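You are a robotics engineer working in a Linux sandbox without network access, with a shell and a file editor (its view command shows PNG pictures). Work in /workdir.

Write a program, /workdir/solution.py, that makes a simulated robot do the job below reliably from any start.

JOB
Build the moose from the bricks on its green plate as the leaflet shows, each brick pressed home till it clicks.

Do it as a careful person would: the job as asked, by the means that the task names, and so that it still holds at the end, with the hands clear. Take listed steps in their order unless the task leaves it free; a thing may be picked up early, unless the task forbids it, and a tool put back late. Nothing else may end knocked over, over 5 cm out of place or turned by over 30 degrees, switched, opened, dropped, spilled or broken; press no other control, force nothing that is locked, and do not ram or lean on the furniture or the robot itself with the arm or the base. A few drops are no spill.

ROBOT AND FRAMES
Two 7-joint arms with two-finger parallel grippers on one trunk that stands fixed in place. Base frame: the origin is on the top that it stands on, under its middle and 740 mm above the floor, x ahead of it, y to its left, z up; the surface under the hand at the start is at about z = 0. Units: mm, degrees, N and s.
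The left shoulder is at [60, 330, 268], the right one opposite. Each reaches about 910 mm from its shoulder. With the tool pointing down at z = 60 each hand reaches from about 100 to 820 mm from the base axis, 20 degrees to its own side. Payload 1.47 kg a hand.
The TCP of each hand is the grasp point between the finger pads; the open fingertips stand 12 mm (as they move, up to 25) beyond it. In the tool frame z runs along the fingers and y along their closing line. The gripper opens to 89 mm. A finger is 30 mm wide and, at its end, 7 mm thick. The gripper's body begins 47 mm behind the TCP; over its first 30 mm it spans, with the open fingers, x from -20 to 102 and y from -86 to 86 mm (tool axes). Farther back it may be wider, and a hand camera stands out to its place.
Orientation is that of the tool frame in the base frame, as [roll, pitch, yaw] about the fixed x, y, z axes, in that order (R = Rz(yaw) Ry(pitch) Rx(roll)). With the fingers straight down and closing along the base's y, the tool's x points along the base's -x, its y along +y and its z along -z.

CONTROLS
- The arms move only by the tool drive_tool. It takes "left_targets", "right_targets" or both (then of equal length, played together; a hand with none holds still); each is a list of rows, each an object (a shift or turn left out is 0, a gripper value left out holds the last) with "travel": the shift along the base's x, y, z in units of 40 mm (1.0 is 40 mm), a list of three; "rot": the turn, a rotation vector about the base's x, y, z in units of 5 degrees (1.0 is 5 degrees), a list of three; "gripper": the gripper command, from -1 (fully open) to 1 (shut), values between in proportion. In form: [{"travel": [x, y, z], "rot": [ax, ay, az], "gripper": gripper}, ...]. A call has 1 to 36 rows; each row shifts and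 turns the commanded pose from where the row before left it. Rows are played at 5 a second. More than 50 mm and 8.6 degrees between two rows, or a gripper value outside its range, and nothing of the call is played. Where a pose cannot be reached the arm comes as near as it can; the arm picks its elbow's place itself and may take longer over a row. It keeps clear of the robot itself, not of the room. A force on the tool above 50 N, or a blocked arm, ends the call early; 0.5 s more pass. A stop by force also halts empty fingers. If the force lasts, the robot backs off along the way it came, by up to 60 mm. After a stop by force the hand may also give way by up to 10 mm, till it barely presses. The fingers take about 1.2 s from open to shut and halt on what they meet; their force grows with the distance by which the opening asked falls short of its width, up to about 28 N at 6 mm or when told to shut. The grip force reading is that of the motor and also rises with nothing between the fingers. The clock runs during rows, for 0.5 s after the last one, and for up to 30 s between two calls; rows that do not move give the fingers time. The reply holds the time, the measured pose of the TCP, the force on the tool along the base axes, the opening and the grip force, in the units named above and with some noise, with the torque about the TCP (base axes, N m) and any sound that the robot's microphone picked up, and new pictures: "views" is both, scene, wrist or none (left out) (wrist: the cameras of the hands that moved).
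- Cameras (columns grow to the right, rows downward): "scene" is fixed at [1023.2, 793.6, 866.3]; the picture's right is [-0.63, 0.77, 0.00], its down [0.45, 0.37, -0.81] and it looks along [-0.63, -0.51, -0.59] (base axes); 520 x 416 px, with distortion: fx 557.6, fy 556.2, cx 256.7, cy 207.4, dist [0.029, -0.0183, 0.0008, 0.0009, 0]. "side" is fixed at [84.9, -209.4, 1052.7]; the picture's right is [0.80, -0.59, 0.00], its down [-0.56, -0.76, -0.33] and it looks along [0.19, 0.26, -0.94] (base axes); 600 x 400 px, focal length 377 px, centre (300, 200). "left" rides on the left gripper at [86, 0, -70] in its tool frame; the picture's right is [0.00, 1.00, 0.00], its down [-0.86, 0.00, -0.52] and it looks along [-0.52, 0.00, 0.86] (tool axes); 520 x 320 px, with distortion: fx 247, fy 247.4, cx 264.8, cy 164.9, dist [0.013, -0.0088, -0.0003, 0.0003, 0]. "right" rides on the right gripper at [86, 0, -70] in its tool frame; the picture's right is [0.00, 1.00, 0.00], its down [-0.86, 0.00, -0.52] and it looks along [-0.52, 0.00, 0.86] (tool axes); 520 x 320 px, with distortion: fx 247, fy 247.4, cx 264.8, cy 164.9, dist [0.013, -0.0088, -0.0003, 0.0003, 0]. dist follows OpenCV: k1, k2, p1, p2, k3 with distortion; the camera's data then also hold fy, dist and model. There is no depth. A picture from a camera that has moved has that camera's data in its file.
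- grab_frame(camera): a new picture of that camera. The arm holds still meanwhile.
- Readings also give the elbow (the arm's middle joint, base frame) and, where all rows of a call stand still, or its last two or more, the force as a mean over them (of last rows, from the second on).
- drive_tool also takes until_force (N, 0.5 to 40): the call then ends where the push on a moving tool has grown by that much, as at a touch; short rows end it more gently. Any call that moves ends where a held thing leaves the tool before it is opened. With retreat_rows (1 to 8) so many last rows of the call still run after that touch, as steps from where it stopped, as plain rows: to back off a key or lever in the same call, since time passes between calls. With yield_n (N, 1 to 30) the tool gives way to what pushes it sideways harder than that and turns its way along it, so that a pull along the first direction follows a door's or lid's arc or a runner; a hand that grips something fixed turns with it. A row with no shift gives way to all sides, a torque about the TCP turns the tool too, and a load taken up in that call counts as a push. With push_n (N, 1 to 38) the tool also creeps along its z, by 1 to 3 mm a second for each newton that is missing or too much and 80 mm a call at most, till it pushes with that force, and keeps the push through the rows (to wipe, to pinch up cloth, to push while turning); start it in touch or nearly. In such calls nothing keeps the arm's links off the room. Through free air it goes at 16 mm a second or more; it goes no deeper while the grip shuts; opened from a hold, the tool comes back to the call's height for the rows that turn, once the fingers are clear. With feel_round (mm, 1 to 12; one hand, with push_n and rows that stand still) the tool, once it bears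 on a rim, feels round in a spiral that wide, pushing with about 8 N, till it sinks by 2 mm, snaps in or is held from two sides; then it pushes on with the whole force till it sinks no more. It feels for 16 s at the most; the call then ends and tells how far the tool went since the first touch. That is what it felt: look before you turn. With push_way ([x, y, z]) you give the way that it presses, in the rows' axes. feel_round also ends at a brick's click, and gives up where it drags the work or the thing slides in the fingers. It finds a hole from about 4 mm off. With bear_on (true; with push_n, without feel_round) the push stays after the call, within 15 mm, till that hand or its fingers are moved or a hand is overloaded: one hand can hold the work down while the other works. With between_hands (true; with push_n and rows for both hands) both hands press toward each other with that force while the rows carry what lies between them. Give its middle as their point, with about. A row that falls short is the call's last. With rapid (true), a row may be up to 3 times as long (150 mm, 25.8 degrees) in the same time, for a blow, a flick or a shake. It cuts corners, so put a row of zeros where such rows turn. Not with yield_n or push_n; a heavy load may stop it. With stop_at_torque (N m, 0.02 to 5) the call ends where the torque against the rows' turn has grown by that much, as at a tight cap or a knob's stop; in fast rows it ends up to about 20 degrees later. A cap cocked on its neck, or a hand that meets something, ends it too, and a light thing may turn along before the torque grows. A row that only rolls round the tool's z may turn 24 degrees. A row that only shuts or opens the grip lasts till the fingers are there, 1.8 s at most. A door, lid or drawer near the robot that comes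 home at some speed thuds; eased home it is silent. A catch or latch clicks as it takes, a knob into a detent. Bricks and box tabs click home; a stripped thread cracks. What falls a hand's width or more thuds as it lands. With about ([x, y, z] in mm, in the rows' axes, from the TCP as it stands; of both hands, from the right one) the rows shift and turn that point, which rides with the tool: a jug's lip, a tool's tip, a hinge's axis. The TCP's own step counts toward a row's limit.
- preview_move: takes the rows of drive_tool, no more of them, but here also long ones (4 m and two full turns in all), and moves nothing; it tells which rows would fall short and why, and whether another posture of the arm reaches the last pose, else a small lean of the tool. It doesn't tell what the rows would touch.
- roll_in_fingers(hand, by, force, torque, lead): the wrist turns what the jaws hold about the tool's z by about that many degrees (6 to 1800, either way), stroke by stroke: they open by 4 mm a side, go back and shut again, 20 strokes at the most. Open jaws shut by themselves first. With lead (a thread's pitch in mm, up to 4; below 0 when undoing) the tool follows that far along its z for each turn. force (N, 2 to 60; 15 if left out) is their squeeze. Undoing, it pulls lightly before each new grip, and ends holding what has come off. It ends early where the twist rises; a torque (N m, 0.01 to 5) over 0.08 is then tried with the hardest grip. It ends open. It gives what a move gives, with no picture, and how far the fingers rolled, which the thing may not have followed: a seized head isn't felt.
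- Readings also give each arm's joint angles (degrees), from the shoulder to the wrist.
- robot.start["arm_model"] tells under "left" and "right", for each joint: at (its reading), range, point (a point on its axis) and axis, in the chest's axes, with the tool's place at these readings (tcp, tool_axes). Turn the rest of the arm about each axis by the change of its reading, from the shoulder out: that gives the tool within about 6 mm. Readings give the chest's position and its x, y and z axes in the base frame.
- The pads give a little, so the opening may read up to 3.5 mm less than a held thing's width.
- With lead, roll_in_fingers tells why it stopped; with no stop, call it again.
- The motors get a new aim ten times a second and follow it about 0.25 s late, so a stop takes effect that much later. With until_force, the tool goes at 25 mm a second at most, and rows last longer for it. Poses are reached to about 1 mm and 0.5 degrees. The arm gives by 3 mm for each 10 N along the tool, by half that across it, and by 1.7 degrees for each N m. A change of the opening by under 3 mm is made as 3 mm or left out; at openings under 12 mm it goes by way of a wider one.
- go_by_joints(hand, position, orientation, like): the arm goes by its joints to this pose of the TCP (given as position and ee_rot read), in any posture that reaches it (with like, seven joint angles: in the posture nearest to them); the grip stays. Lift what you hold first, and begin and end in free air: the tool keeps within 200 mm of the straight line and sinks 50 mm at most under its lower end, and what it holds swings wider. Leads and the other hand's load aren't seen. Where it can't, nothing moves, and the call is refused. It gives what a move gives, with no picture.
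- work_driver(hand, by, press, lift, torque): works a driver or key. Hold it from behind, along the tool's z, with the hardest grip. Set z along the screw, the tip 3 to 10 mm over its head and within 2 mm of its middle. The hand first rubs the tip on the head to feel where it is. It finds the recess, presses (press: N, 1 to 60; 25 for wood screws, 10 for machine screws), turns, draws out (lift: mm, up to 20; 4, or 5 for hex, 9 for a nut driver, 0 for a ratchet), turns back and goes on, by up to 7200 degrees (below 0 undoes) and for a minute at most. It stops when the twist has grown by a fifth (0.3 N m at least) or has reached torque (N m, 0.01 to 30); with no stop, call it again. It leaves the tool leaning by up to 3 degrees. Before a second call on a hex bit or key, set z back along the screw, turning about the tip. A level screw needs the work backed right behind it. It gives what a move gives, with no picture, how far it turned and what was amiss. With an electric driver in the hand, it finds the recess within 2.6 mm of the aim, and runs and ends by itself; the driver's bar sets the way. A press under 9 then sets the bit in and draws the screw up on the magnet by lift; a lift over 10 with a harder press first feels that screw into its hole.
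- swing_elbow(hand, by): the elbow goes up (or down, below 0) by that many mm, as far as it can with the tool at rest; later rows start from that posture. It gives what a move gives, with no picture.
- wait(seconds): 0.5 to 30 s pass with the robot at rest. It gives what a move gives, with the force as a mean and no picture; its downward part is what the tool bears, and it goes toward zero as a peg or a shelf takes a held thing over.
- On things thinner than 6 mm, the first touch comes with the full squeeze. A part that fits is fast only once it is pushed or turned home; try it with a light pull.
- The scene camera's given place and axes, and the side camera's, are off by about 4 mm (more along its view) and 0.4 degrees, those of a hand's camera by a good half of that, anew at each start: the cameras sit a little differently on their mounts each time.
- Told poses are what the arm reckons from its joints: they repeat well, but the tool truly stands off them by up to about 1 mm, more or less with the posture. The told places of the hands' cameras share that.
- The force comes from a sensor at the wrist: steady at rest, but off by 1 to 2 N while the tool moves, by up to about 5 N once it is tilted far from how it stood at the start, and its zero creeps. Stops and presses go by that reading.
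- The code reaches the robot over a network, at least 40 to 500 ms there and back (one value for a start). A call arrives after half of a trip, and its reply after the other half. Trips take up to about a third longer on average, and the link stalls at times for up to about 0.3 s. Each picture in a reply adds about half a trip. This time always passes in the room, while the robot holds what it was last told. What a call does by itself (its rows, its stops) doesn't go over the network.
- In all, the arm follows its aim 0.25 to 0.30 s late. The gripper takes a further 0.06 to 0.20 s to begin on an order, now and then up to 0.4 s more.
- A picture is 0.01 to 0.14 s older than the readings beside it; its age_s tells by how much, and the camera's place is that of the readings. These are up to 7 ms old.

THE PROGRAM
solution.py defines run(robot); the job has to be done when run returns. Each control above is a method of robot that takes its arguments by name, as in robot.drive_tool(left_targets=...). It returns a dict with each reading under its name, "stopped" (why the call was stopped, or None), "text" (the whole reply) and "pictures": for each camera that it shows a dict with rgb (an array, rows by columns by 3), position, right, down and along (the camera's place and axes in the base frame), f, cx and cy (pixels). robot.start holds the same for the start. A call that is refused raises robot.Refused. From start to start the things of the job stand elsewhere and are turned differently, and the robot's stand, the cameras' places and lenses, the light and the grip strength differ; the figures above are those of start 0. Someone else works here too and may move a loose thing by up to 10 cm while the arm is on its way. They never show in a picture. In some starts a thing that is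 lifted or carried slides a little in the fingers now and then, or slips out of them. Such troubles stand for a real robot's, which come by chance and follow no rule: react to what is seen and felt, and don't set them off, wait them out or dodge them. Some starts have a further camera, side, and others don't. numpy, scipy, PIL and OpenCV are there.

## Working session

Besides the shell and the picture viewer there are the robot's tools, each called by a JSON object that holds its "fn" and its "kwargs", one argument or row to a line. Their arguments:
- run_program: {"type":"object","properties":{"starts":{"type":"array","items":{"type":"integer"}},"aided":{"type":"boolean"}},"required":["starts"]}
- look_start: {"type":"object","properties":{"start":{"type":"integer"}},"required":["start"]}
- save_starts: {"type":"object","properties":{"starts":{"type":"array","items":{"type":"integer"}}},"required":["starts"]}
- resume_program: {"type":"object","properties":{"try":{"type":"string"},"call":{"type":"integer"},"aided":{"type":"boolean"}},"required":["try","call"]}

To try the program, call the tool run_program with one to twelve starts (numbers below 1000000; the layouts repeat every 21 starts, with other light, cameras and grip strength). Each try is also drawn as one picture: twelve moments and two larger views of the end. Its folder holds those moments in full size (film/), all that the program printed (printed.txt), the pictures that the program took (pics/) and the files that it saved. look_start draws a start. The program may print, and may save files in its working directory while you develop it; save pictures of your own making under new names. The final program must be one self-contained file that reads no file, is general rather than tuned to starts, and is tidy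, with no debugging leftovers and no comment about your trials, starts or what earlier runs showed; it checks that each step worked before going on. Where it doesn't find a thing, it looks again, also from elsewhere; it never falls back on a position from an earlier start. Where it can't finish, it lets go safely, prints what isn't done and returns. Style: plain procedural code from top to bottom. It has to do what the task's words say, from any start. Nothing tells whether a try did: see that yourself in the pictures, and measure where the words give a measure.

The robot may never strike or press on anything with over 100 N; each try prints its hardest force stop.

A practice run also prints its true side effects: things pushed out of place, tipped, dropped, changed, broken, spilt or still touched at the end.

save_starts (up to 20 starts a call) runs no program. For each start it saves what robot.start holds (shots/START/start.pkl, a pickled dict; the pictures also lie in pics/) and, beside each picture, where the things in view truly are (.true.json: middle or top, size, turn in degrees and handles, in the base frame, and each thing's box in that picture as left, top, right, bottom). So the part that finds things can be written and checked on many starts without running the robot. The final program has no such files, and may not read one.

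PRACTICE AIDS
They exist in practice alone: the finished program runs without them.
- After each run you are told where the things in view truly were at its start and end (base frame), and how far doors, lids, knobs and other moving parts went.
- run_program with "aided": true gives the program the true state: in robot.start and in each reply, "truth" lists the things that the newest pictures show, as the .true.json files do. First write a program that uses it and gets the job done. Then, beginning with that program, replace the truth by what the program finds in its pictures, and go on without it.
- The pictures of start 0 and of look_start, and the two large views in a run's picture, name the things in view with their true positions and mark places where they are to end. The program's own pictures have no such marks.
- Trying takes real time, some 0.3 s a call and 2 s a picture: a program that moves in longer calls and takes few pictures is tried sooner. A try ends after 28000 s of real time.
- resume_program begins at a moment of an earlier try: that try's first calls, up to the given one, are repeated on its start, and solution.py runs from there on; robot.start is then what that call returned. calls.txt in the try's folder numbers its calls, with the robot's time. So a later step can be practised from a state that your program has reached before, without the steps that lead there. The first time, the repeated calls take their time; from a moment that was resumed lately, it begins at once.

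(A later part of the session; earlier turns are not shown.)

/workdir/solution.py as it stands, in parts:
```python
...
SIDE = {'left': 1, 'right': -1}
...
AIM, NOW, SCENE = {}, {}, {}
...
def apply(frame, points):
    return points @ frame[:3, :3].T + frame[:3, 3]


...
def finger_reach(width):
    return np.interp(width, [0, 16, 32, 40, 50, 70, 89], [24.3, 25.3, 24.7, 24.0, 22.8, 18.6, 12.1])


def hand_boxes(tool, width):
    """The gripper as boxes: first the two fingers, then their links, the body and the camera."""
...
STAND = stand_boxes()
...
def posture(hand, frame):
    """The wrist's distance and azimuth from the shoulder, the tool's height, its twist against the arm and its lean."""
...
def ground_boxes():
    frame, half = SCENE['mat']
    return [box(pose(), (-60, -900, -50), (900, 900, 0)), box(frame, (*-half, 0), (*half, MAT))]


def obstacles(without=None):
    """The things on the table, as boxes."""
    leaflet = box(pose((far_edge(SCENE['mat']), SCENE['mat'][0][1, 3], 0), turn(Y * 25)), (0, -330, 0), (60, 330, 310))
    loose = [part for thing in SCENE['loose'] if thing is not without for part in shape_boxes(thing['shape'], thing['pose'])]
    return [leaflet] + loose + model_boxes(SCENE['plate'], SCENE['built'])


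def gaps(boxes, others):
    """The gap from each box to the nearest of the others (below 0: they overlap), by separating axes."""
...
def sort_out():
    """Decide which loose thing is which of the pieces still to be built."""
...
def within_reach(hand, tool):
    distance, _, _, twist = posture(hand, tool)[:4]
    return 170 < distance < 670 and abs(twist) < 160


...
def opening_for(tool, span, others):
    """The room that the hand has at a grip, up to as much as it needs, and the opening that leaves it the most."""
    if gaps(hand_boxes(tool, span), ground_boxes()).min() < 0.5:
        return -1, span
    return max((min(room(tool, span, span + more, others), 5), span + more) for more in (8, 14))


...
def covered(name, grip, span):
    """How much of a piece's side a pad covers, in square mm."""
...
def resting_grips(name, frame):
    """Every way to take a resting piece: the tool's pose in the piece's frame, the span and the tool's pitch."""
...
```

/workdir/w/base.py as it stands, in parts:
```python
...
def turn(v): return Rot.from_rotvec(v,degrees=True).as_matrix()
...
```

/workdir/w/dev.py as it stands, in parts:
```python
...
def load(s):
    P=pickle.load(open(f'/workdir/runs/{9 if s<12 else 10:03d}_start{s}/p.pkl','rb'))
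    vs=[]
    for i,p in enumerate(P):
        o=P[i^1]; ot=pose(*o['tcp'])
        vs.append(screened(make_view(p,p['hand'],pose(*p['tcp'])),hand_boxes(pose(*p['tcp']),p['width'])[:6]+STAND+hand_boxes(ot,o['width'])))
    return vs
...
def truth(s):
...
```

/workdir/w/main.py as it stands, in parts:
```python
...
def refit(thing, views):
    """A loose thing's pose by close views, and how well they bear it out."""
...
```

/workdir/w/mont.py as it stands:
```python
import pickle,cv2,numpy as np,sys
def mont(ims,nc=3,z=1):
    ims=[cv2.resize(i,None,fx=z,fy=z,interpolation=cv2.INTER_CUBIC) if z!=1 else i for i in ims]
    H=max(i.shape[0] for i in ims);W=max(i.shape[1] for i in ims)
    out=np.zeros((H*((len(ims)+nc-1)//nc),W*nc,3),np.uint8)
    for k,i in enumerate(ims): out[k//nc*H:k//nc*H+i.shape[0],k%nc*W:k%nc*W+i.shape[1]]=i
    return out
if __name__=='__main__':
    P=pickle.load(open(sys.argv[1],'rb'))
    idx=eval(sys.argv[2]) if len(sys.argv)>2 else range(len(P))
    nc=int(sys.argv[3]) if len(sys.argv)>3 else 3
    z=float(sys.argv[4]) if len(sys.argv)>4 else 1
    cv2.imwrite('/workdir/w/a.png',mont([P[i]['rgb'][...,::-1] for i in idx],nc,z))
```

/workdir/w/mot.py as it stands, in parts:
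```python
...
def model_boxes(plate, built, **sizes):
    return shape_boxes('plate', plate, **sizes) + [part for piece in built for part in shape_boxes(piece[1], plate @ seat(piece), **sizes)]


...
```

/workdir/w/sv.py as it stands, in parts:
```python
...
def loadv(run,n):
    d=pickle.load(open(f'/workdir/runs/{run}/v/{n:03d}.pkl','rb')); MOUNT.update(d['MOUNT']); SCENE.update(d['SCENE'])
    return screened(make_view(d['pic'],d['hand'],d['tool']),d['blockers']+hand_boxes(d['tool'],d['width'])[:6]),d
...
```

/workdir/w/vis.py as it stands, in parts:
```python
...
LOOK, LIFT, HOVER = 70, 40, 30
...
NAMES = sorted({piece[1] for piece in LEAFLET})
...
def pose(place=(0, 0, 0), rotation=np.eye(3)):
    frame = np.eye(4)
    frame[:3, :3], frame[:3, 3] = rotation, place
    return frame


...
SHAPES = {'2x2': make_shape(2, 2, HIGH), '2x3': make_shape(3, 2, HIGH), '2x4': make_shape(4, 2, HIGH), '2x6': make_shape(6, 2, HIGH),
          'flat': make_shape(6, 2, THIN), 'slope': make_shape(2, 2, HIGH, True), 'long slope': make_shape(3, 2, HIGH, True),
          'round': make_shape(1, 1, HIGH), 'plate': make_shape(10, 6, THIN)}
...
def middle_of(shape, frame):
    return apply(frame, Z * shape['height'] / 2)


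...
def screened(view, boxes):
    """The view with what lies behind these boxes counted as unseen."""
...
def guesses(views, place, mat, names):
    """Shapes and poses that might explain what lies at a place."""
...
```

```bash
cd /workdir && grep -v '  seen\|  load\|  model' runs/016_start13/printed.txt | head -50 | cut -c1-170; grep '  no ' runs/016_start{0,2,3,5,6,7}/printed.txt | cut -c10-170 | head -70
```

```text
plate [348. -73.2 9. ] v35 err [-0.0, -0.2, 0.3] 0.5 8 [[-1.6, 0.0, -1.5, -0.0, 0.1, -0.0], [0.4, 2.9, -0.1, -0.1, 0.2, 0.0]]
  loose 0 [] missing []
0 grey 2x2 [105. 53. 1.] right -1.5 t 105.7 374
  shut 31.6 27.1 [ 0.1 -0.1 0.4]
  push 1.2/7 -0.2/12 CLICK from [-0.3 -0. ] drift [0.2 0.2] [-1.1 0.2]
1 grey 2x2 [ 254. -344. 8.] right -1.1 t 160.4 428
  push 2.7/10 0.2/13 CLICK from [ 0.4 -0.2] drift [-0.9 0.4] [-1.6 -1.7]
2 white 2x2 [447. 175. 9.] left -1.8 t 195.1 507
  push 4.3/13 0.5/10 -0.1/16 CLICK from [-0.2 -0.4] drift [0.2 0.6] [0. 2.]
3 brown 2x2 [405. 56. 10.] left -1.6 t 221.4 586
  push 4.3/11 4.1/14 3.9/20 -1.6/15 CLICK from [ 0.4 -0.2] drift [-1.1 0.8] [ 0.4 -0.2]
4 brown 2x2 [ 280. -417. 8.] right -0.8 t 255.2 684
  push 2.8/9 0.2/11 0.1/19 CLICK from [-0.1 0.3] drift [ 0.1 -0.8] [-3.2 -3.1]
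5 white 2x2 [ 375. -225. 9.] right -2.4 t 285.1 802
  push 5.6/16 5.6/24  from [ 0.6 -0.5] drift [0.8 1.3] [-2.4 -3.1]
  bearing [-0.4 -0.5 4.2 -0. 0.1 -0.1] [-0.8 0. 0.7 0. 0. 0. ]
  push 2.9/12 1.2/11 0.2/18 CLICK from [-0.2 -0.3] drift [0.2 0.1] [-1.7 -1.9]
   no right [539. 94. 33. 92. 0. -0. 0.] True True (row 7: the arm would meet the other arm; short by 55.0 mm and 26.0 de
   no right [539. 94. 33. -88. 0. -0. 0.] True True (row 5: the arm would meet the other arm; short by 32.0 mm and 0.0 deg
6 brown 2x6 [ 26. 208. 1.] None t 319.1 958
   no right [539. 94. 29. -88. 0. -0. 0.] True True (row 5: the arm would meet the other arm; short by 32.0 mm and 0.0 deg
   no right [539. 94. 29. 92. 0. -0. 0.] True True (row 7: the arm would meet the other arm; short by 55.0 mm and 26.0 de
   no right [540. 100. 31. 86. 2. -15. 0.] True True (row 6: the arm would meet the other arm; short by 23.0 mm and 10.0 de
   no right [540. 100. 31. -94. 2. -15. 0.] True True (row 5: the arm would meet the other arm; short by 68.0 mm and 3.0 deg
   no right [540. 91. 31. -86. -1. 15. 0.] True True (row 6: the arm would meet the other arm; short by 98.0 mm and 4.0 deg
   no right [547. 106. 32. 80. 3. -30. 0.] True False 
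   no right [540. 91. 31. 94. -1. 15. 0.] True True (row 7: the arm would meet the other arm; short by 26.0 mm and 12.0 de
   no right [ 547. 106. 32. -100. 3. -30. 0.] True True (row 5: the arm would meet the other arm; short by 96.0 mm and 7.0 deg
   no right [556. 110. 31. 75. 5. -45. 0.] True False 
   no left [ 199. -138. 32. -36. 3. -30. 0.] True False 
   no right [ 556. 110. 31. -105. 5. -45. 0.] True False 
   no right [554. 82. 32. -76. -3. 30. 0.] True True (row 13: the arm would meet the other arm; short by 34.0 mm and 3.0 de
   no left [ 184. -134. 31. -40. 2. -15. 0.] True False 
   no right [554. 82. 32. 104. -3. 30. 0.] True True (row 13: the arm would meet the other arm; short by 25.0 mm and 5.0 de
   no left [ 238. -144. 31. -30. 5. -45. 0.] False False 
   no right [567. 77. 31. 108. -4. 44. 0.] True True (row 16: the arm would meet the robot's body; short by 67.0 mm and 0.0
   no right [ 566. 114. 28. -108. 6. -60. 0.] False False 
  move left [ 199. -138. 32. 144. 3. -30. 0.] [300. 197. 40.]
  unwind left [62.4, -59.9, -84.4, 171.6, -51.6, 39.6, -55.5]
6 brown 2x6 [300. 185. 9.] left -1.2 t 364.7 1084
  push 2.9/10 2.7/15 1.4/16 0.2/20 -0.5/24 CLICK from [-0.3 0.3] drift [ 0.4 -0.2] [-0.4 0.9]
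7 yellow 2x2 [ 217. -136. 9.] left -1.4 t 397.3 1191
  push 2.4/10 0.6/14 CLICK from [ 0.4 -0. ] drift [-0.2 0. ] [-2.2 2.5]
8 brown 2x3 [349. 316. 8.] left -1.3 t 422.4 1269
  push 3.2/7 2.8/12 -0.0/14 CLICK from [-0.2 -0.2] drift [0. 0.6] [0. 2.1]
   no left [485. -89. 32. -66. -0. -0. 0.] True True (row 5: the arm would meet the other arm; short by 65.0 mm and 15.0 de
   no left [479. -87. 32. 112. -0. -0. 0.] True True (row 5: the arm would meet the other arm; short by 30.0 mm and 12.0 de
9 brown 2x4 [ 76. -152. 0.] right 2.2 t 458.7 1366
  push 3.0/8 2.0/15 -0.3/15 CLICK from [-0.5 -0. ] drift [ 0.2 -0.2] [2.1 3.5]
10 brown slope [417. 324. 9.] left -0.9 t 503.5 1477
start0/printed.txt:   no right [526. 84. 32. -27. -0. 0. 0.] True True (row 5: the arm would meet the other arm; short by 40.0 mm and 14.0 de
start0/printed.txt:   no right [526. 84. 32. 63. -0. 0. 0.] True True (row 7: the arm would meet the other arm; short by 39.0 mm and 23.0 de
start0/printed.txt:   no right [ 526. 84. 32. -117. -0. 0. 0.] True True (row 4: the arm would meet the other arm; short by 41.0 mm and 4.0 deg
start0/printed.txt:   no right [526. 84. 32. 153. -0. 0. 0.] True True (row 10: the arm would meet the other arm; short by 39.0 mm and 32.0 d
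start2/printed.txt:   no right [499. 88. 32. 44. -0. 0. 0.] True True (row 5: the arm would meet the other arm; short by 9.0 mm and 4.0 degr
start2/printed.txt:   no right [499. 88. 32. -46. -0. 0. 0.] True True (row 4: the arm would meet the other arm; short by 9.0 mm and 1.0 degr
start2/printed.txt:   no right [499. 88. 32. 134. -0. 0. 0.] True True (row 7: the arm would meet the other arm; short by 20.0 mm and 12.0 de
start2/printed.txt:   no right [ 499. 88. 32. -136. -0. 0. 0.] True True (row 4: the arm would meet the other arm; short by 9.0 mm and 1.0 degr
start2/printed.txt:   no left [588. -75. 41. -55. 1. 0. -0.] True True (row 5: the arm would meet the other arm; short by 5.0 mm and 0.0 degr
start2/printed.txt:   no left [588. -75. 41. 35. 1. 0. -0.] True True (row 5: the arm would meet the other arm; short by 22.0 mm and 2.0 deg
start2/printed.txt:   no right [180. -6. 36. -71. -0. 1. 0.] True True (row 9: the arm would meet the robot's body; short by 12.0 mm and 0.0 
start2/printed.txt:   no left [487. -89. 32. -77. -0. -0. 0.] True True (row 13: the arm would meet the other arm; short by 42.0 mm and 6.0 de
start3/printed.txt:   no right [ 551. 82. 37. -114. -3. -13. 0.] True True (row 15: the arm would meet the other arm; short by 72.0 mm and 0.0 de
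start3/printed.txt:   no right [551. 82. 37. -24. -3. -13. 0.] True True (row 16: the arm would meet the other arm; short by 72.0 mm and 4.0 de
start3/printed.txt:   no right [551. 82. 37. 156. -3. -13. 0.] True True (row 14: the arm would meet the other arm; short by 72.0 mm and 14.0 d
start5/printed.txt:   no right [510. 91. 29. 45. 10. 10. -0.] True True (row 6: the arm would meet the other arm; short by 35.0 mm and 4.0 deg
start5/printed.txt:   no left [509. -84. 31. 41. 0. -0. 0.] True True (row 6: the arm would meet the other arm; short by 34.0 mm and 7.0 deg
start5/printed.txt:   no left [ 522. -83. 31. -140. 0. -0. 0.] True True (row 10: the arm would meet the other arm; short by 33.0 mm and 38.0 d
start5/printed.txt:   no left [481. -78. 24. -55. -11. 10. 0.] True True (row 5: the arm would meet the other arm; short by 4.0 mm and 3.0 degr
start5/printed.txt:   no left [515. -84. 28. 40. 0. -0. 0.] True True (row 6: the arm would meet the other arm; short by 33.0 mm and 7.0 deg
start7/printed.txt:   no left [201. -21. 38. -31. 37. 18. -0.] True True (row 7: the arm would meet the robot's body; short by 18.0 mm and 0.0 
start7/printed.txt:   no right [650. 76. 38. 51. 25. 8. -0.] True True (row 16: the arm would meet the other arm; short by 9.0 mm and 1.0 deg
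start7/printed.txt:   no left [591. -81. 31. 65. -0. -0. 0.] True True (row 7: the arm would meet the other arm; short by 69.0 mm and 13.0 de
start7/printed.txt:   no left [ 591. -81. 31. -115. -0. -0. 0.] True True (row 7: the arm would meet the other arm; short by 59.0 mm and 17.0 de
```

```bash
cd /workdir/w && cat > t15.py <<'E'
import sys; sys.path.insert(0,'/workdir')
import numpy as np, pickle, time
from solution import *
s,px,py=map(int,sys.argv[1:4])
d=pickle.load(open(f'/workdir/w/det{s}.pkl','rb'))
SCENE.update(hand='left',mat=d['mat'],plate=d['plate'],loose=d['things'],built=[],load={})
SCENE['loose']=[t for t in sort_out() if t]
th=min(SCENE['loose'],key=lambda t:np.hypot(*(t['pose'][:2,3]-(px,py))))
name,frame=th['shape'],th['pose']; others=obstacles(th); print(name,np.round(frame,2))
for grip,span,pitch in resting_grips(name,frame):
    st=frame@grip
    if abs(apply(grip,Z*finger_reach(span))[:2]).max()>3.5: continue
    r,o=opening_for(st,span,others)
    b=hand_boxes(st,span+8)
    print(pitch,round(span),np.round(st[:3,2],1),'room %.0f'%r,'stand %.0f others %.0f ground %.1f'%(gaps(b,STAND).min(),gaps(b,others).min(),gaps(b,ground_boxes()).min()),'cov %.0f'%covered(name,grip,span),[(h[0],np.round(posture(h,st)[[0,3]]).tolist()) for h in SIDE if within_reach(h,st)])
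E
python3 t15.py 1 90 -233; python3 - <<'E'
import pickle,numpy as np
d=pickle.load(open('/workdir/shots/1/start.pkl','rb'))
for h in ('left','right'):
    print(h); 
    m=d['arm_model'][h]
    print(m if not isinstance(m,dict) else '\n'.join(f'{k}: {v}' for k,v in m.items()))
E
```

```text
2x2 [[   0.84   -0.54    0.     89.71]
 [   0.54    0.84    0.   -234.07]
 [  -0.      0.      1.      0.01]
 [   0.      0.      0.      1.  ]]
-60 32 [ 0.5 -0.7 -0.5] room -1 stand -17 others 7 ground -37.2 cov 214 [('l', [407.0, -136.0]), ('r', [270.0, 17.0])]
-45 32 [ 0.4 -0.6 -0.7] room -1 stand 17 others 17 ground -5.3 cov 232 [('l', [434.0, -140.0]), ('r', [236.0, 19.0])]
-30 32 [ 0.3 -0.4 -0.9] room 5 stand 11 others 26 ground 2.5 cov 299 [('l', [470.0, -143.0]), ('r', [193.0, 24.0])]
-15 32 [ 0.1 -0.2 -1. ] room 5 stand 8 others 30 ground 2.6 cov 391 [('l', [515.0, -147.0])]
0 32 [-0. -0. -1.] room -18 stand -15 others 30 ground 4.2 cov 488 [('l', [564.0, -150.0])]
15 32 [-0.1  0.2 -1. ] room -32 stand -27 others 30 ground 2.5 cov 391 [('l', [616.0, -153.0])]
30 32 [-0.3  0.4 -0.9] room -40 stand -32 others 30 ground 2.5 cov 299 [('l', [664.0, -155.0])]
45 32 [-0.4  0.6 -0.7] room -40 stand -37 others 30 ground 2.4 cov 232 []
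60 32 [-0.5  0.7 -0.5] room -40 stand -37 others 15 ground 2.2 cov 214 []
-60 32 [-0.5  0.7 -0.5] room -1 stand -37 others -9 ground -46.3 cov 214 []
-45 32 [-0.4  0.6 -0.7] room -1 stand -37 others -5 ground -14.4 cov 232 []
-30 32 [-0.3  0.4 -0.9] room -40 stand -32 others 22 ground 2.5 cov 299 [('l', [664.0, 25.0])]
-15 32 [-0.1  0.2 -1. ] room -32 stand -27 others 30 ground 2.5 cov 391 [('l', [616.0, 27.0])]
0 32 [-0. -0. -1.] room -18 stand -15 others 30 ground 4.2 cov 488 [('l', [564.0, 30.0])]
15 32 [ 0.1 -0.2 -1. ] room -0 stand 3 others 30 ground 2.6 cov 391 [('l', [515.0, 33.0])]
30 32 [ 0.3 -0.4 -0.9] room 5 stand 8 others 26 ground 2.5 cov 299 [('l', [470.0, 37.0]), ('r', [193.0, -156.0])]
45 32 [ 0.4 -0.6 -0.7] room -24 stand 16 others 17 ground 2.4 cov 232 [('l', [434.0, 40.0])]
60 32 [ 0.5 -0.7 -0.5] room -59 stand -17 others 7 ground 2.2 cov 214 [('l', [407.0, 44.0])]
-60 32 [ 0.7  0.5 -0.5] room -1 stand -50 others 8 ground -36.6 cov 214 []
-45 32 [ 0.6  0.4 -0.7] room -1 stand -50 others 19 ground -4.7 cov 232 [('l', [658.0, -48.0])]
-30 32 [ 0.4  0.3 -0.9] room -52 stand -40 others 28 ground 2.6 cov 299 [('l', [628.0, -51.0])]
-15 32 [ 0.2  0.1 -1. ] room -43 stand -40 others 30 ground 2.7 cov 391 [('l', [595.0, -55.0])]
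0 32 [-0. -0. -1.] room -13 stand -10 others 30 ground 4.2 cov 488 [('l', [564.0, -60.0])]
15 32 [-0.2 -0.1 -1. ] room -13 stand -10 others 30 ground 2.6 cov 391 [('l', [538.0, -66.0])]
30 32 [-0.4 -0.3 -0.9] room -3 stand 0 others 30 ground 2.5 cov 299 [('l', [518.0, -71.0])]
45 32 [-0.6 -0.4 -0.7] room 5 stand 18 others 30 ground 2.4 cov 232 [('l', [505.0, -76.0])]
60 32 [-0.7 -0.5 -0.5] room 5 stand 22 others 24 ground 2.3 cov 214 [('l', [498.0, -80.0])]
-60 32 [-0.7 -0.5 -0.5] room -1 stand 22 others 1 ground -46.8 cov 214 [('l', [498.0, 100.0]), ('r', [280.0, -13.0])]
-45 32 [-0.6 -0.4 -0.7] room -1 stand 18 others 12 ground -14.9 cov 232 [('l', [505.0, 104.0]), ('r', [245.0, -15.0])]
-30 32 [-0.4 -0.3 -0.9] room 5 stand 11 others 30 ground 2.5 cov 299 [('l', [518.0, 109.0]), ('r', [201.0, -19.0])]
-15 32 [-0.2 -0.1 -1. ] room 5 stand 9 others 30 ground 2.6 cov 391 [('l', [538.0, 114.0])]
0 32 [-0. -0. -1.] room -13 stand -10 others 30 ground 4.2 cov 488 [('l', [564.0, 120.0])]
15 32 [ 0.2  0.1 -1. ] room -43 stand -40 others 30 ground 2.7 cov 391 [('l', [595.0, 125.0])]
30 32 [ 0.4  0.3 -0.9] room -52 stand -40 others 28 ground 2.6 cov 299 [('l', [628.0, 129.0])]
45 32 [ 0.6  0.4 -0.7] room -53 stand -50 others 19 ground 2.5 cov 232 [('l', [658.0, 132.0])]
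60 32 [ 0.7  0.5 -0.5] room -53 stand -50 others 8 ground 2.4 cov 214 []
left
at: [34.88, -9.86, 4.76, 117.03, 0.93, 72.66, -140.75]
range: [[-175.0, 175.0], [-116.0, 118.0], [-175.0, 175.0], [-3.0, 181.0], [-175.0, 175.0], [-95.0, 178.0], [-175.0, 175.0]]
point: [[60.0, 330.0, 0.0], [60.0, 330.0, 0.0], [18.8, 358.7, 288.7], [58.6, 325.6, 297.7], [328.8, 102.9, 270.4], [328.8, 102.9, 270.4], [387.7, 54.5, 173.6]]
axis: [[0.0, 0.0, -1.0], [0.5719, 0.8203, 0.0], [0.1405, -0.0979, -0.9852], [0.637, 0.7708, 0.0142], [-0.739, 0.6053, 0.2958], [0.6333, 0.7739, -0.0013], [-0.0009, 0.0025, 1.0]]
slides: [False, False, False, False, False, False, False]
tcp: [387.8, 54.2, 23.8]
tool_axes: [[-1.0, 0.0008, -0.0009], [0.0008, 1.0, -0.0025], [0.0009, -0.0025, -1.0]]
right
at: [-105.56, -19.54, 38.18, 123.52, 12.51, 72.46, 107.15]
range: [[-175.0, 175.0], [-116.0, 118.0], [-175.0, 175.0], [-3.0, 181.0], [-175.0, 175.0], [-95.0, 178.0], [-175.0, 175.0]]
point: [[60.0, -330.0, 0.0], [60.0, -330.0, 0.0], [86.3, -235.6, 276.2], [107.1, -281.8, 290.0], [226.2, -610.7, 258.9], [226.2, -610.7, 258.9], [248.6, -683.3, 162.0]]
axis: [[0.0, 0.0, 1.0], [0.9634, -0.2682, 0.0], [0.0897, 0.3222, 0.9424], [0.9135, 0.3504, -0.2067], [0.2813, -0.9111, -0.3012], [0.9555, 0.295, -0.0002], [-0.0002, -0.0002, -1.0]]
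slides: [False, False, False, False, False, False, False]
tcp: [248.6, -683.3, 12.2]
tool_axes: [[-1.0, -0.0002, 0.0002], [-0.0002, 1.0, -0.0002], [-0.0002, -0.0002, -1.0]]
```

View /workdir/runs/016_start1/film.png

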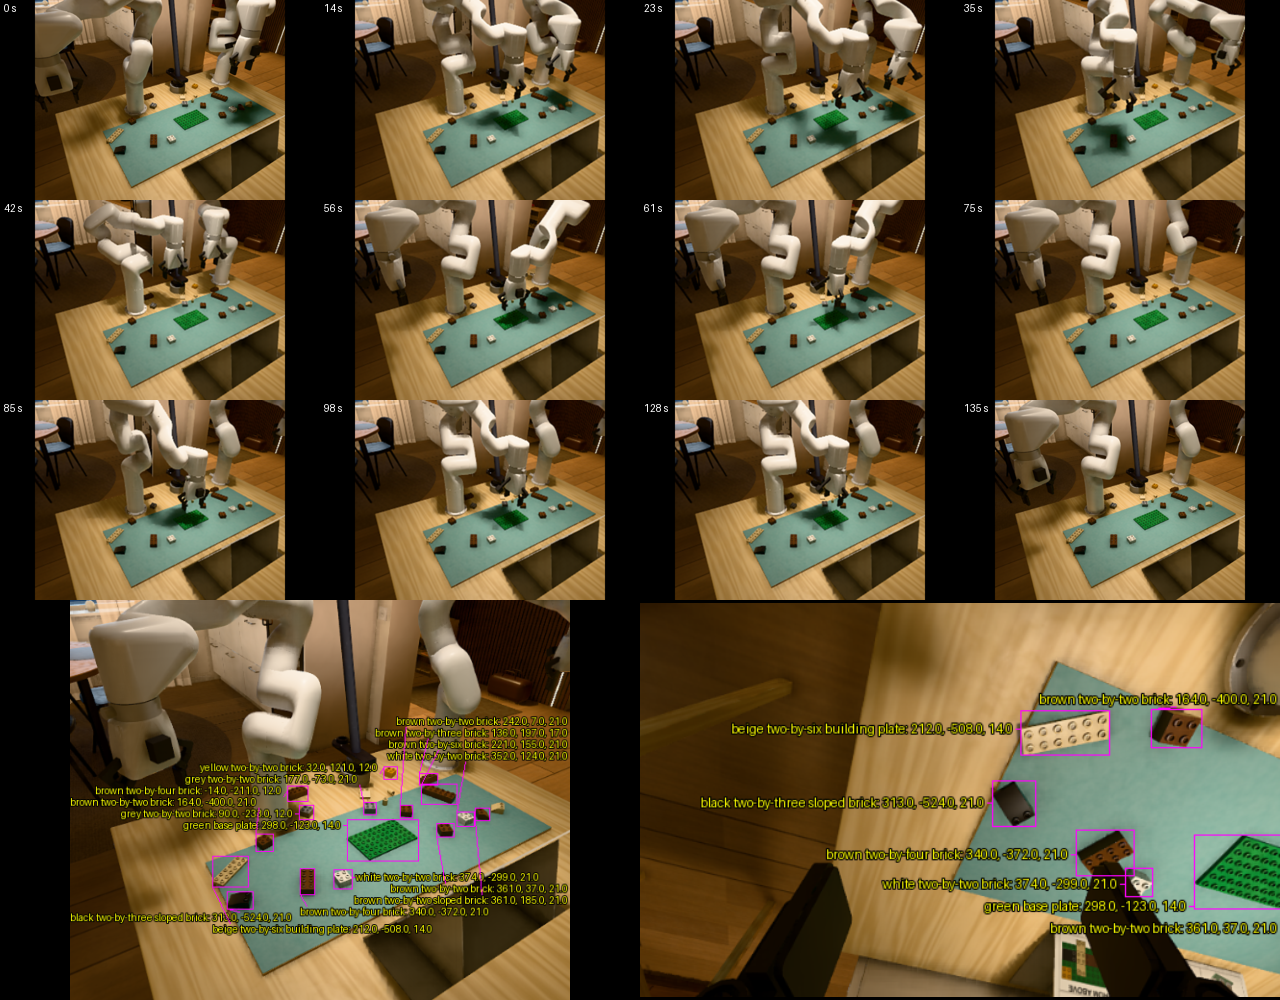

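```bash
cd /workdir/w && python3 - <<'E'
from dev import *
d=pickle.load(open('det12.pkl','rb'))
print([ (t['shape'],t['centre'],t['tilt']) for t in truth(12) if t['shape']=='flat'])
for t in d['things']:
    if np.hypot(*(t['pose'][:2,3]-(276,-279)))<90: print(t['shape'],np.round(t['pose'][:3],2),t['mean'])
for s in range(21):
    print(s,[(t['shape'],t['centre'].tolist(),t['tilt']) for t in truth(s) if t['tilt']>0])
E
cat > t16.py <<'E'
from sv import *
import glob,re
for s in (0,3,5,6,7,13):
    txt=open(f'/workdir/runs/016_start{s}/printed.txt').read()
    out=[]
    for n in [int(x) for x in re.findall(r'  seen .*? v(\d+)',txt)][:21]:
        v,d=loadv(f'016_start{s}',n)
        tip=apply(v['tool'],Z*(LOOK+20))
        th=min(SCENE['loose'],key=lambda t:np.linalg.norm(t['pose'][:3,3]-tip))
        v=screened(v,model_boxes(SCENE['plate'],SCENE['built'],grow=2)[1:])
        f,m,sc=refit(th,[v])
        G=guesses([v],middle_of(SHAPES[th['shape']],th['pose']),SCENE['mat'],NAMES)
        same=max([g['score'] for g in G if g['shape']==th['shape']]+[0]); oth=max([g['score'] for g in G if g['shape']!=th['shape']]+[0])
        o='%s %.2f %.2f/%.2f'%(th['shape'],m,same/sc,oth/sc)
        if 'slope' in th['shape']:
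            o+=' rev%.2f'%(sc/refit(dict(th,pose=th['pose']@pose(rotation=turn(Z*180))),[v])[2])
        out.append(o)
    print(s,'; '.join(out),flush=True)
E
time python3 t16.py
```

```text
[('flat', array([ 275., -281.,   14.]), 0)]
flat [[  -0.34   -0.94    0.    276.25]
 [   0.94   -0.34   -0.   -279.29]
 [   0.      0.      1.      6.86]] 0.5305888332811619
2x4 [[-6.0000e-02 -1.0000e+00 -0.0000e+00  3.5959e+02]
 [ 1.0000e+00 -6.0000e-02 -0.0000e+00 -2.4955e+02]
 [ 0.0000e+00 -0.0000e+00  1.0000e+00  6.8900e+00]] 0.4580369909724913
2x2 [[ 7.8000e-01 -5.7000e-01 -2.6000e-01  1.8900e+02]
 [ 5.9000e-01  8.1000e-01 -1.0000e-02 -2.7135e+02]
 [ 2.2000e-01 -1.5000e-01  9.7000e-01  1.8100e+00]] 0.46947573686232275
0 [('plate', [164.0, -139.0, 12.0], 5), ('2x2', [182.0, -285.0, 16.0], 20), ('2x2', [292.0, 483.0, 18.0], 29)]
1 [('2x3', [136.0, 197.0, 17.0], 21)]
2 [('2x3', [313.0, 425.0, 18.0], 13)]
3 [('2x2', [187.0, 202.0, 17.0], 17), ('2x2', [187.0, 520.0, 17.0], 21)]
4 []
5 [('2x2', [186.0, -357.0, 17.0], 23)]
6 [('2x6', [164.0, 147.0, 17.0], 6), ('2x2', [183.0, 14.0, 16.0], 20)]
7 [('2x6', [180.0, 396.0, 18.0], 9)]
8 []
9 [('2x6', [272.0, 376.0, 18.0], 10)]
10 [('2x4', [133.0, -96.0, 16.0], 18)]
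11 [('2x3', [245.0, 420.0, 18.0], 16)]
12 [('2x2', [189.0, 394.0, 17.0], 19), ('slope', [426.0, 418.0, 19.0], 20), ('2x2', [186.0, -273.0, 17.0], 15)]
13 [('flat', [193.0, -73.0, 13.0], 9)]
14 [('2x4', [188.0, -227.0, 19.0], 12), ('2x6', [287.0, 473.0, 19.0], 9), ('2x2', [193.0, 424.0, 19.0], 21)]
15 [('plate', [196.0, -115.0, 14.0], 6)]
16 [('2x2', [129.0, 103.0, 16.0], 17)]
17 [('2x2', [186.0, -115.0, 17.0], 16), ('2x2', [186.0, 387.0, 17.0], 16)]
18 [('2x4', [183.0, -5.0, 18.0], 10)]
19 []
20 [('2x2', [340.0, 452.0, 17.0], 16), ('slope', [418.0, 447.0, 17.0], 26), ('2x2', [194.0, 212.0, 19.0], 21)]
0 2x2 0.49 0.99/0.65; 2x2 0.52 1.00/0.68; 2x2 0.38 1.07/1.15; 2x2 0.51 1.00/0.66; 2x2 0.50 1.00/0.70; 2x2 0.43 1.00/0.72; 2x2 0.43 1.00/0.65; 2x2 0.58 1.00/0.67; 2x6 0.40 1.00/0.60; 2x2 0.45 0.98/0.81; 2x3 0.48 1.00/0.79; 2x4 0.51 1.00/0.79; slope 0.47 1.00/0.63 rev3.15; 2x4 0.39 1.00/0.72; 2x2 0.45 1.01/0.74; long slope 0.26 0.99/0.67 rev-5.26; flat 0.52 1.00/0.96; slope 0.49 1.00/0.74 rev4.91; slope 0.43 1.02/0.77 rev5.29
3 2x2 0.40 1.00/0.52; 2x2 0.49 1.00/0.62; 2x2 0.59 1.00/0.68; 2x2 0.39 1.00/0.70; 2x2 0.31 1.07/0.91; 2x2 0.39 1.00/0.67; 2x2 0.55 1.00/0.70; 2x6 0.49 1.00/0.62; 2x2 0.50 1.01/0.69; 2x2 0.55 1.00/0.69; 2x3 0.43 1.00/0.77; 2x4 0.48 1.00/0.76; slope 0.27 1.47/1.01 rev-2.58; slope 0.46 1.27/0.73 rev7.16; slope 0.28 1.61/0.80 rev-4.44; slope 0.42 1.31/1.04 rev20.04; slope 0.33 1.37/0.70 rev-3.68; 2x4 0.39 1.01/0.68; 2x2 0.46 1.00/0.63; long slope 0.31 0.99/0.72 rev6.07; flat 0.49 0.99/1.09
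5 2x2 0.48 1.00/0.68; 2x2 0.43 1.04/1.04; 2x2 0.53 1.00/0.67; 2x2 0.55 1.00/0.59; 2x2 0.43 1.00/0.70; 2x2 0.50 1.01/0.62; 2x2 0.54 1.00/0.75; 2x6 0.49 1.00/0.65; 2x6 0.44 1.00/0.72; 2x6 0.44 0.99/0.70; 2x2 0.44 1.01/0.57; 2x3 0.37 1.00/0.70; 2x4 0.54 1.00/0.74; slope 0.36 1.14/0.83 rev14.17; slope 0.15 3.32/3.14 rev-0.69; slope 0.37 1.07/1.02 rev-26.37; 2x4 0.47 0.99/0.76; 2x4 0.51 1.00/0.68; 2x2 0.47 1.00/0.74; long slope 0.35 1.00/0.64 rev5.83; flat 0.56 1.00/0.56
6 2x2 0.36 1.00/0.65; 2x2 0.30 1.00/0.65; 2x2 0.53 1.00/0.65; 2x2 0.15 1.00/0.00; 2x2 0.20 1.00/0.38; 2x2 0.48 1.00/0.59; 2x6 0.39 1.29/1.33; 2x2 0.46 1.00/0.79; 2x3 0.32 1.00/0.81; 2x4 0.38 1.01/0.57; slope 0.37 1.02/0.71 rev12.02; 2x4 0.36 1.01/0.72; 2x2 0.46 1.00/0.97; 2x2 0.20 1.00/0.48; long slope -0.03 -0.00/-0.00 rev0.27; long slope -0.02 -0.00/-0.00 rev0.15; long slope -0.03 -0.00/-0.71 rev0.19; long slope -0.02 -0.00/-0.00 rev0.09; long slope -0.03 -0.00/-1.04 rev0.15; long slope -0.01 -0.00/-4.38 rev0.04; long slope -0.06 -0.00/-0.66 rev0.22
7 2x2 0.28 1.00/0.67; 2x2 0.45 1.00/0.65; 2x2 0.46 1.00/0.63; 2x2 0.26 1.76/1.36; 2x2 0.43 1.00/0.69; 2x2 0.47 1.00/0.65; 2x2 0.52 1.00/0.66; 2x6 0.20 1.89/1.38; 2x6 0.19 0.96/1.80; 2x6 0.48 1.00/0.76; 2x2 0.37 1.00/0.67; 2x3 0.46 1.01/0.69; 2x4 0.34 1.00/0.81; slope 0.50 1.00/0.66 rev3.28; 2x4 0.46 1.01/0.60; 2x4 0.30 1.00/0.69; 2x2 0.29 1.01/0.65; long slope 0.14 1.02/0.82 rev-2.25; flat 0.42 1.01/0.29; slope 0.45 1.00/0.72 rev3.58; slope 0.46 1.00/0.59 rev4.05
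13 2x2 0.40 1.00/0.62; 2x2 0.34 1.00/0.85; 2x2 0.51 1.00/0.65; 2x2 0.40 1.00/0.72; 2x2 0.28 1.01/0.67; 2x2 0.52 1.00/0.64; 2x6 0.40 1.01/0.82; 2x6 0.45 1.00/0.77; 2x2 0.40 1.03/1.00; 2x3 0.47 1.00/0.78; 2x4 0.41 1.01/0.73; slope 0.43 1.29/0.90 rev110.14
real	0m35.970s
user	0m33.809s
sys	0m1.284s
```

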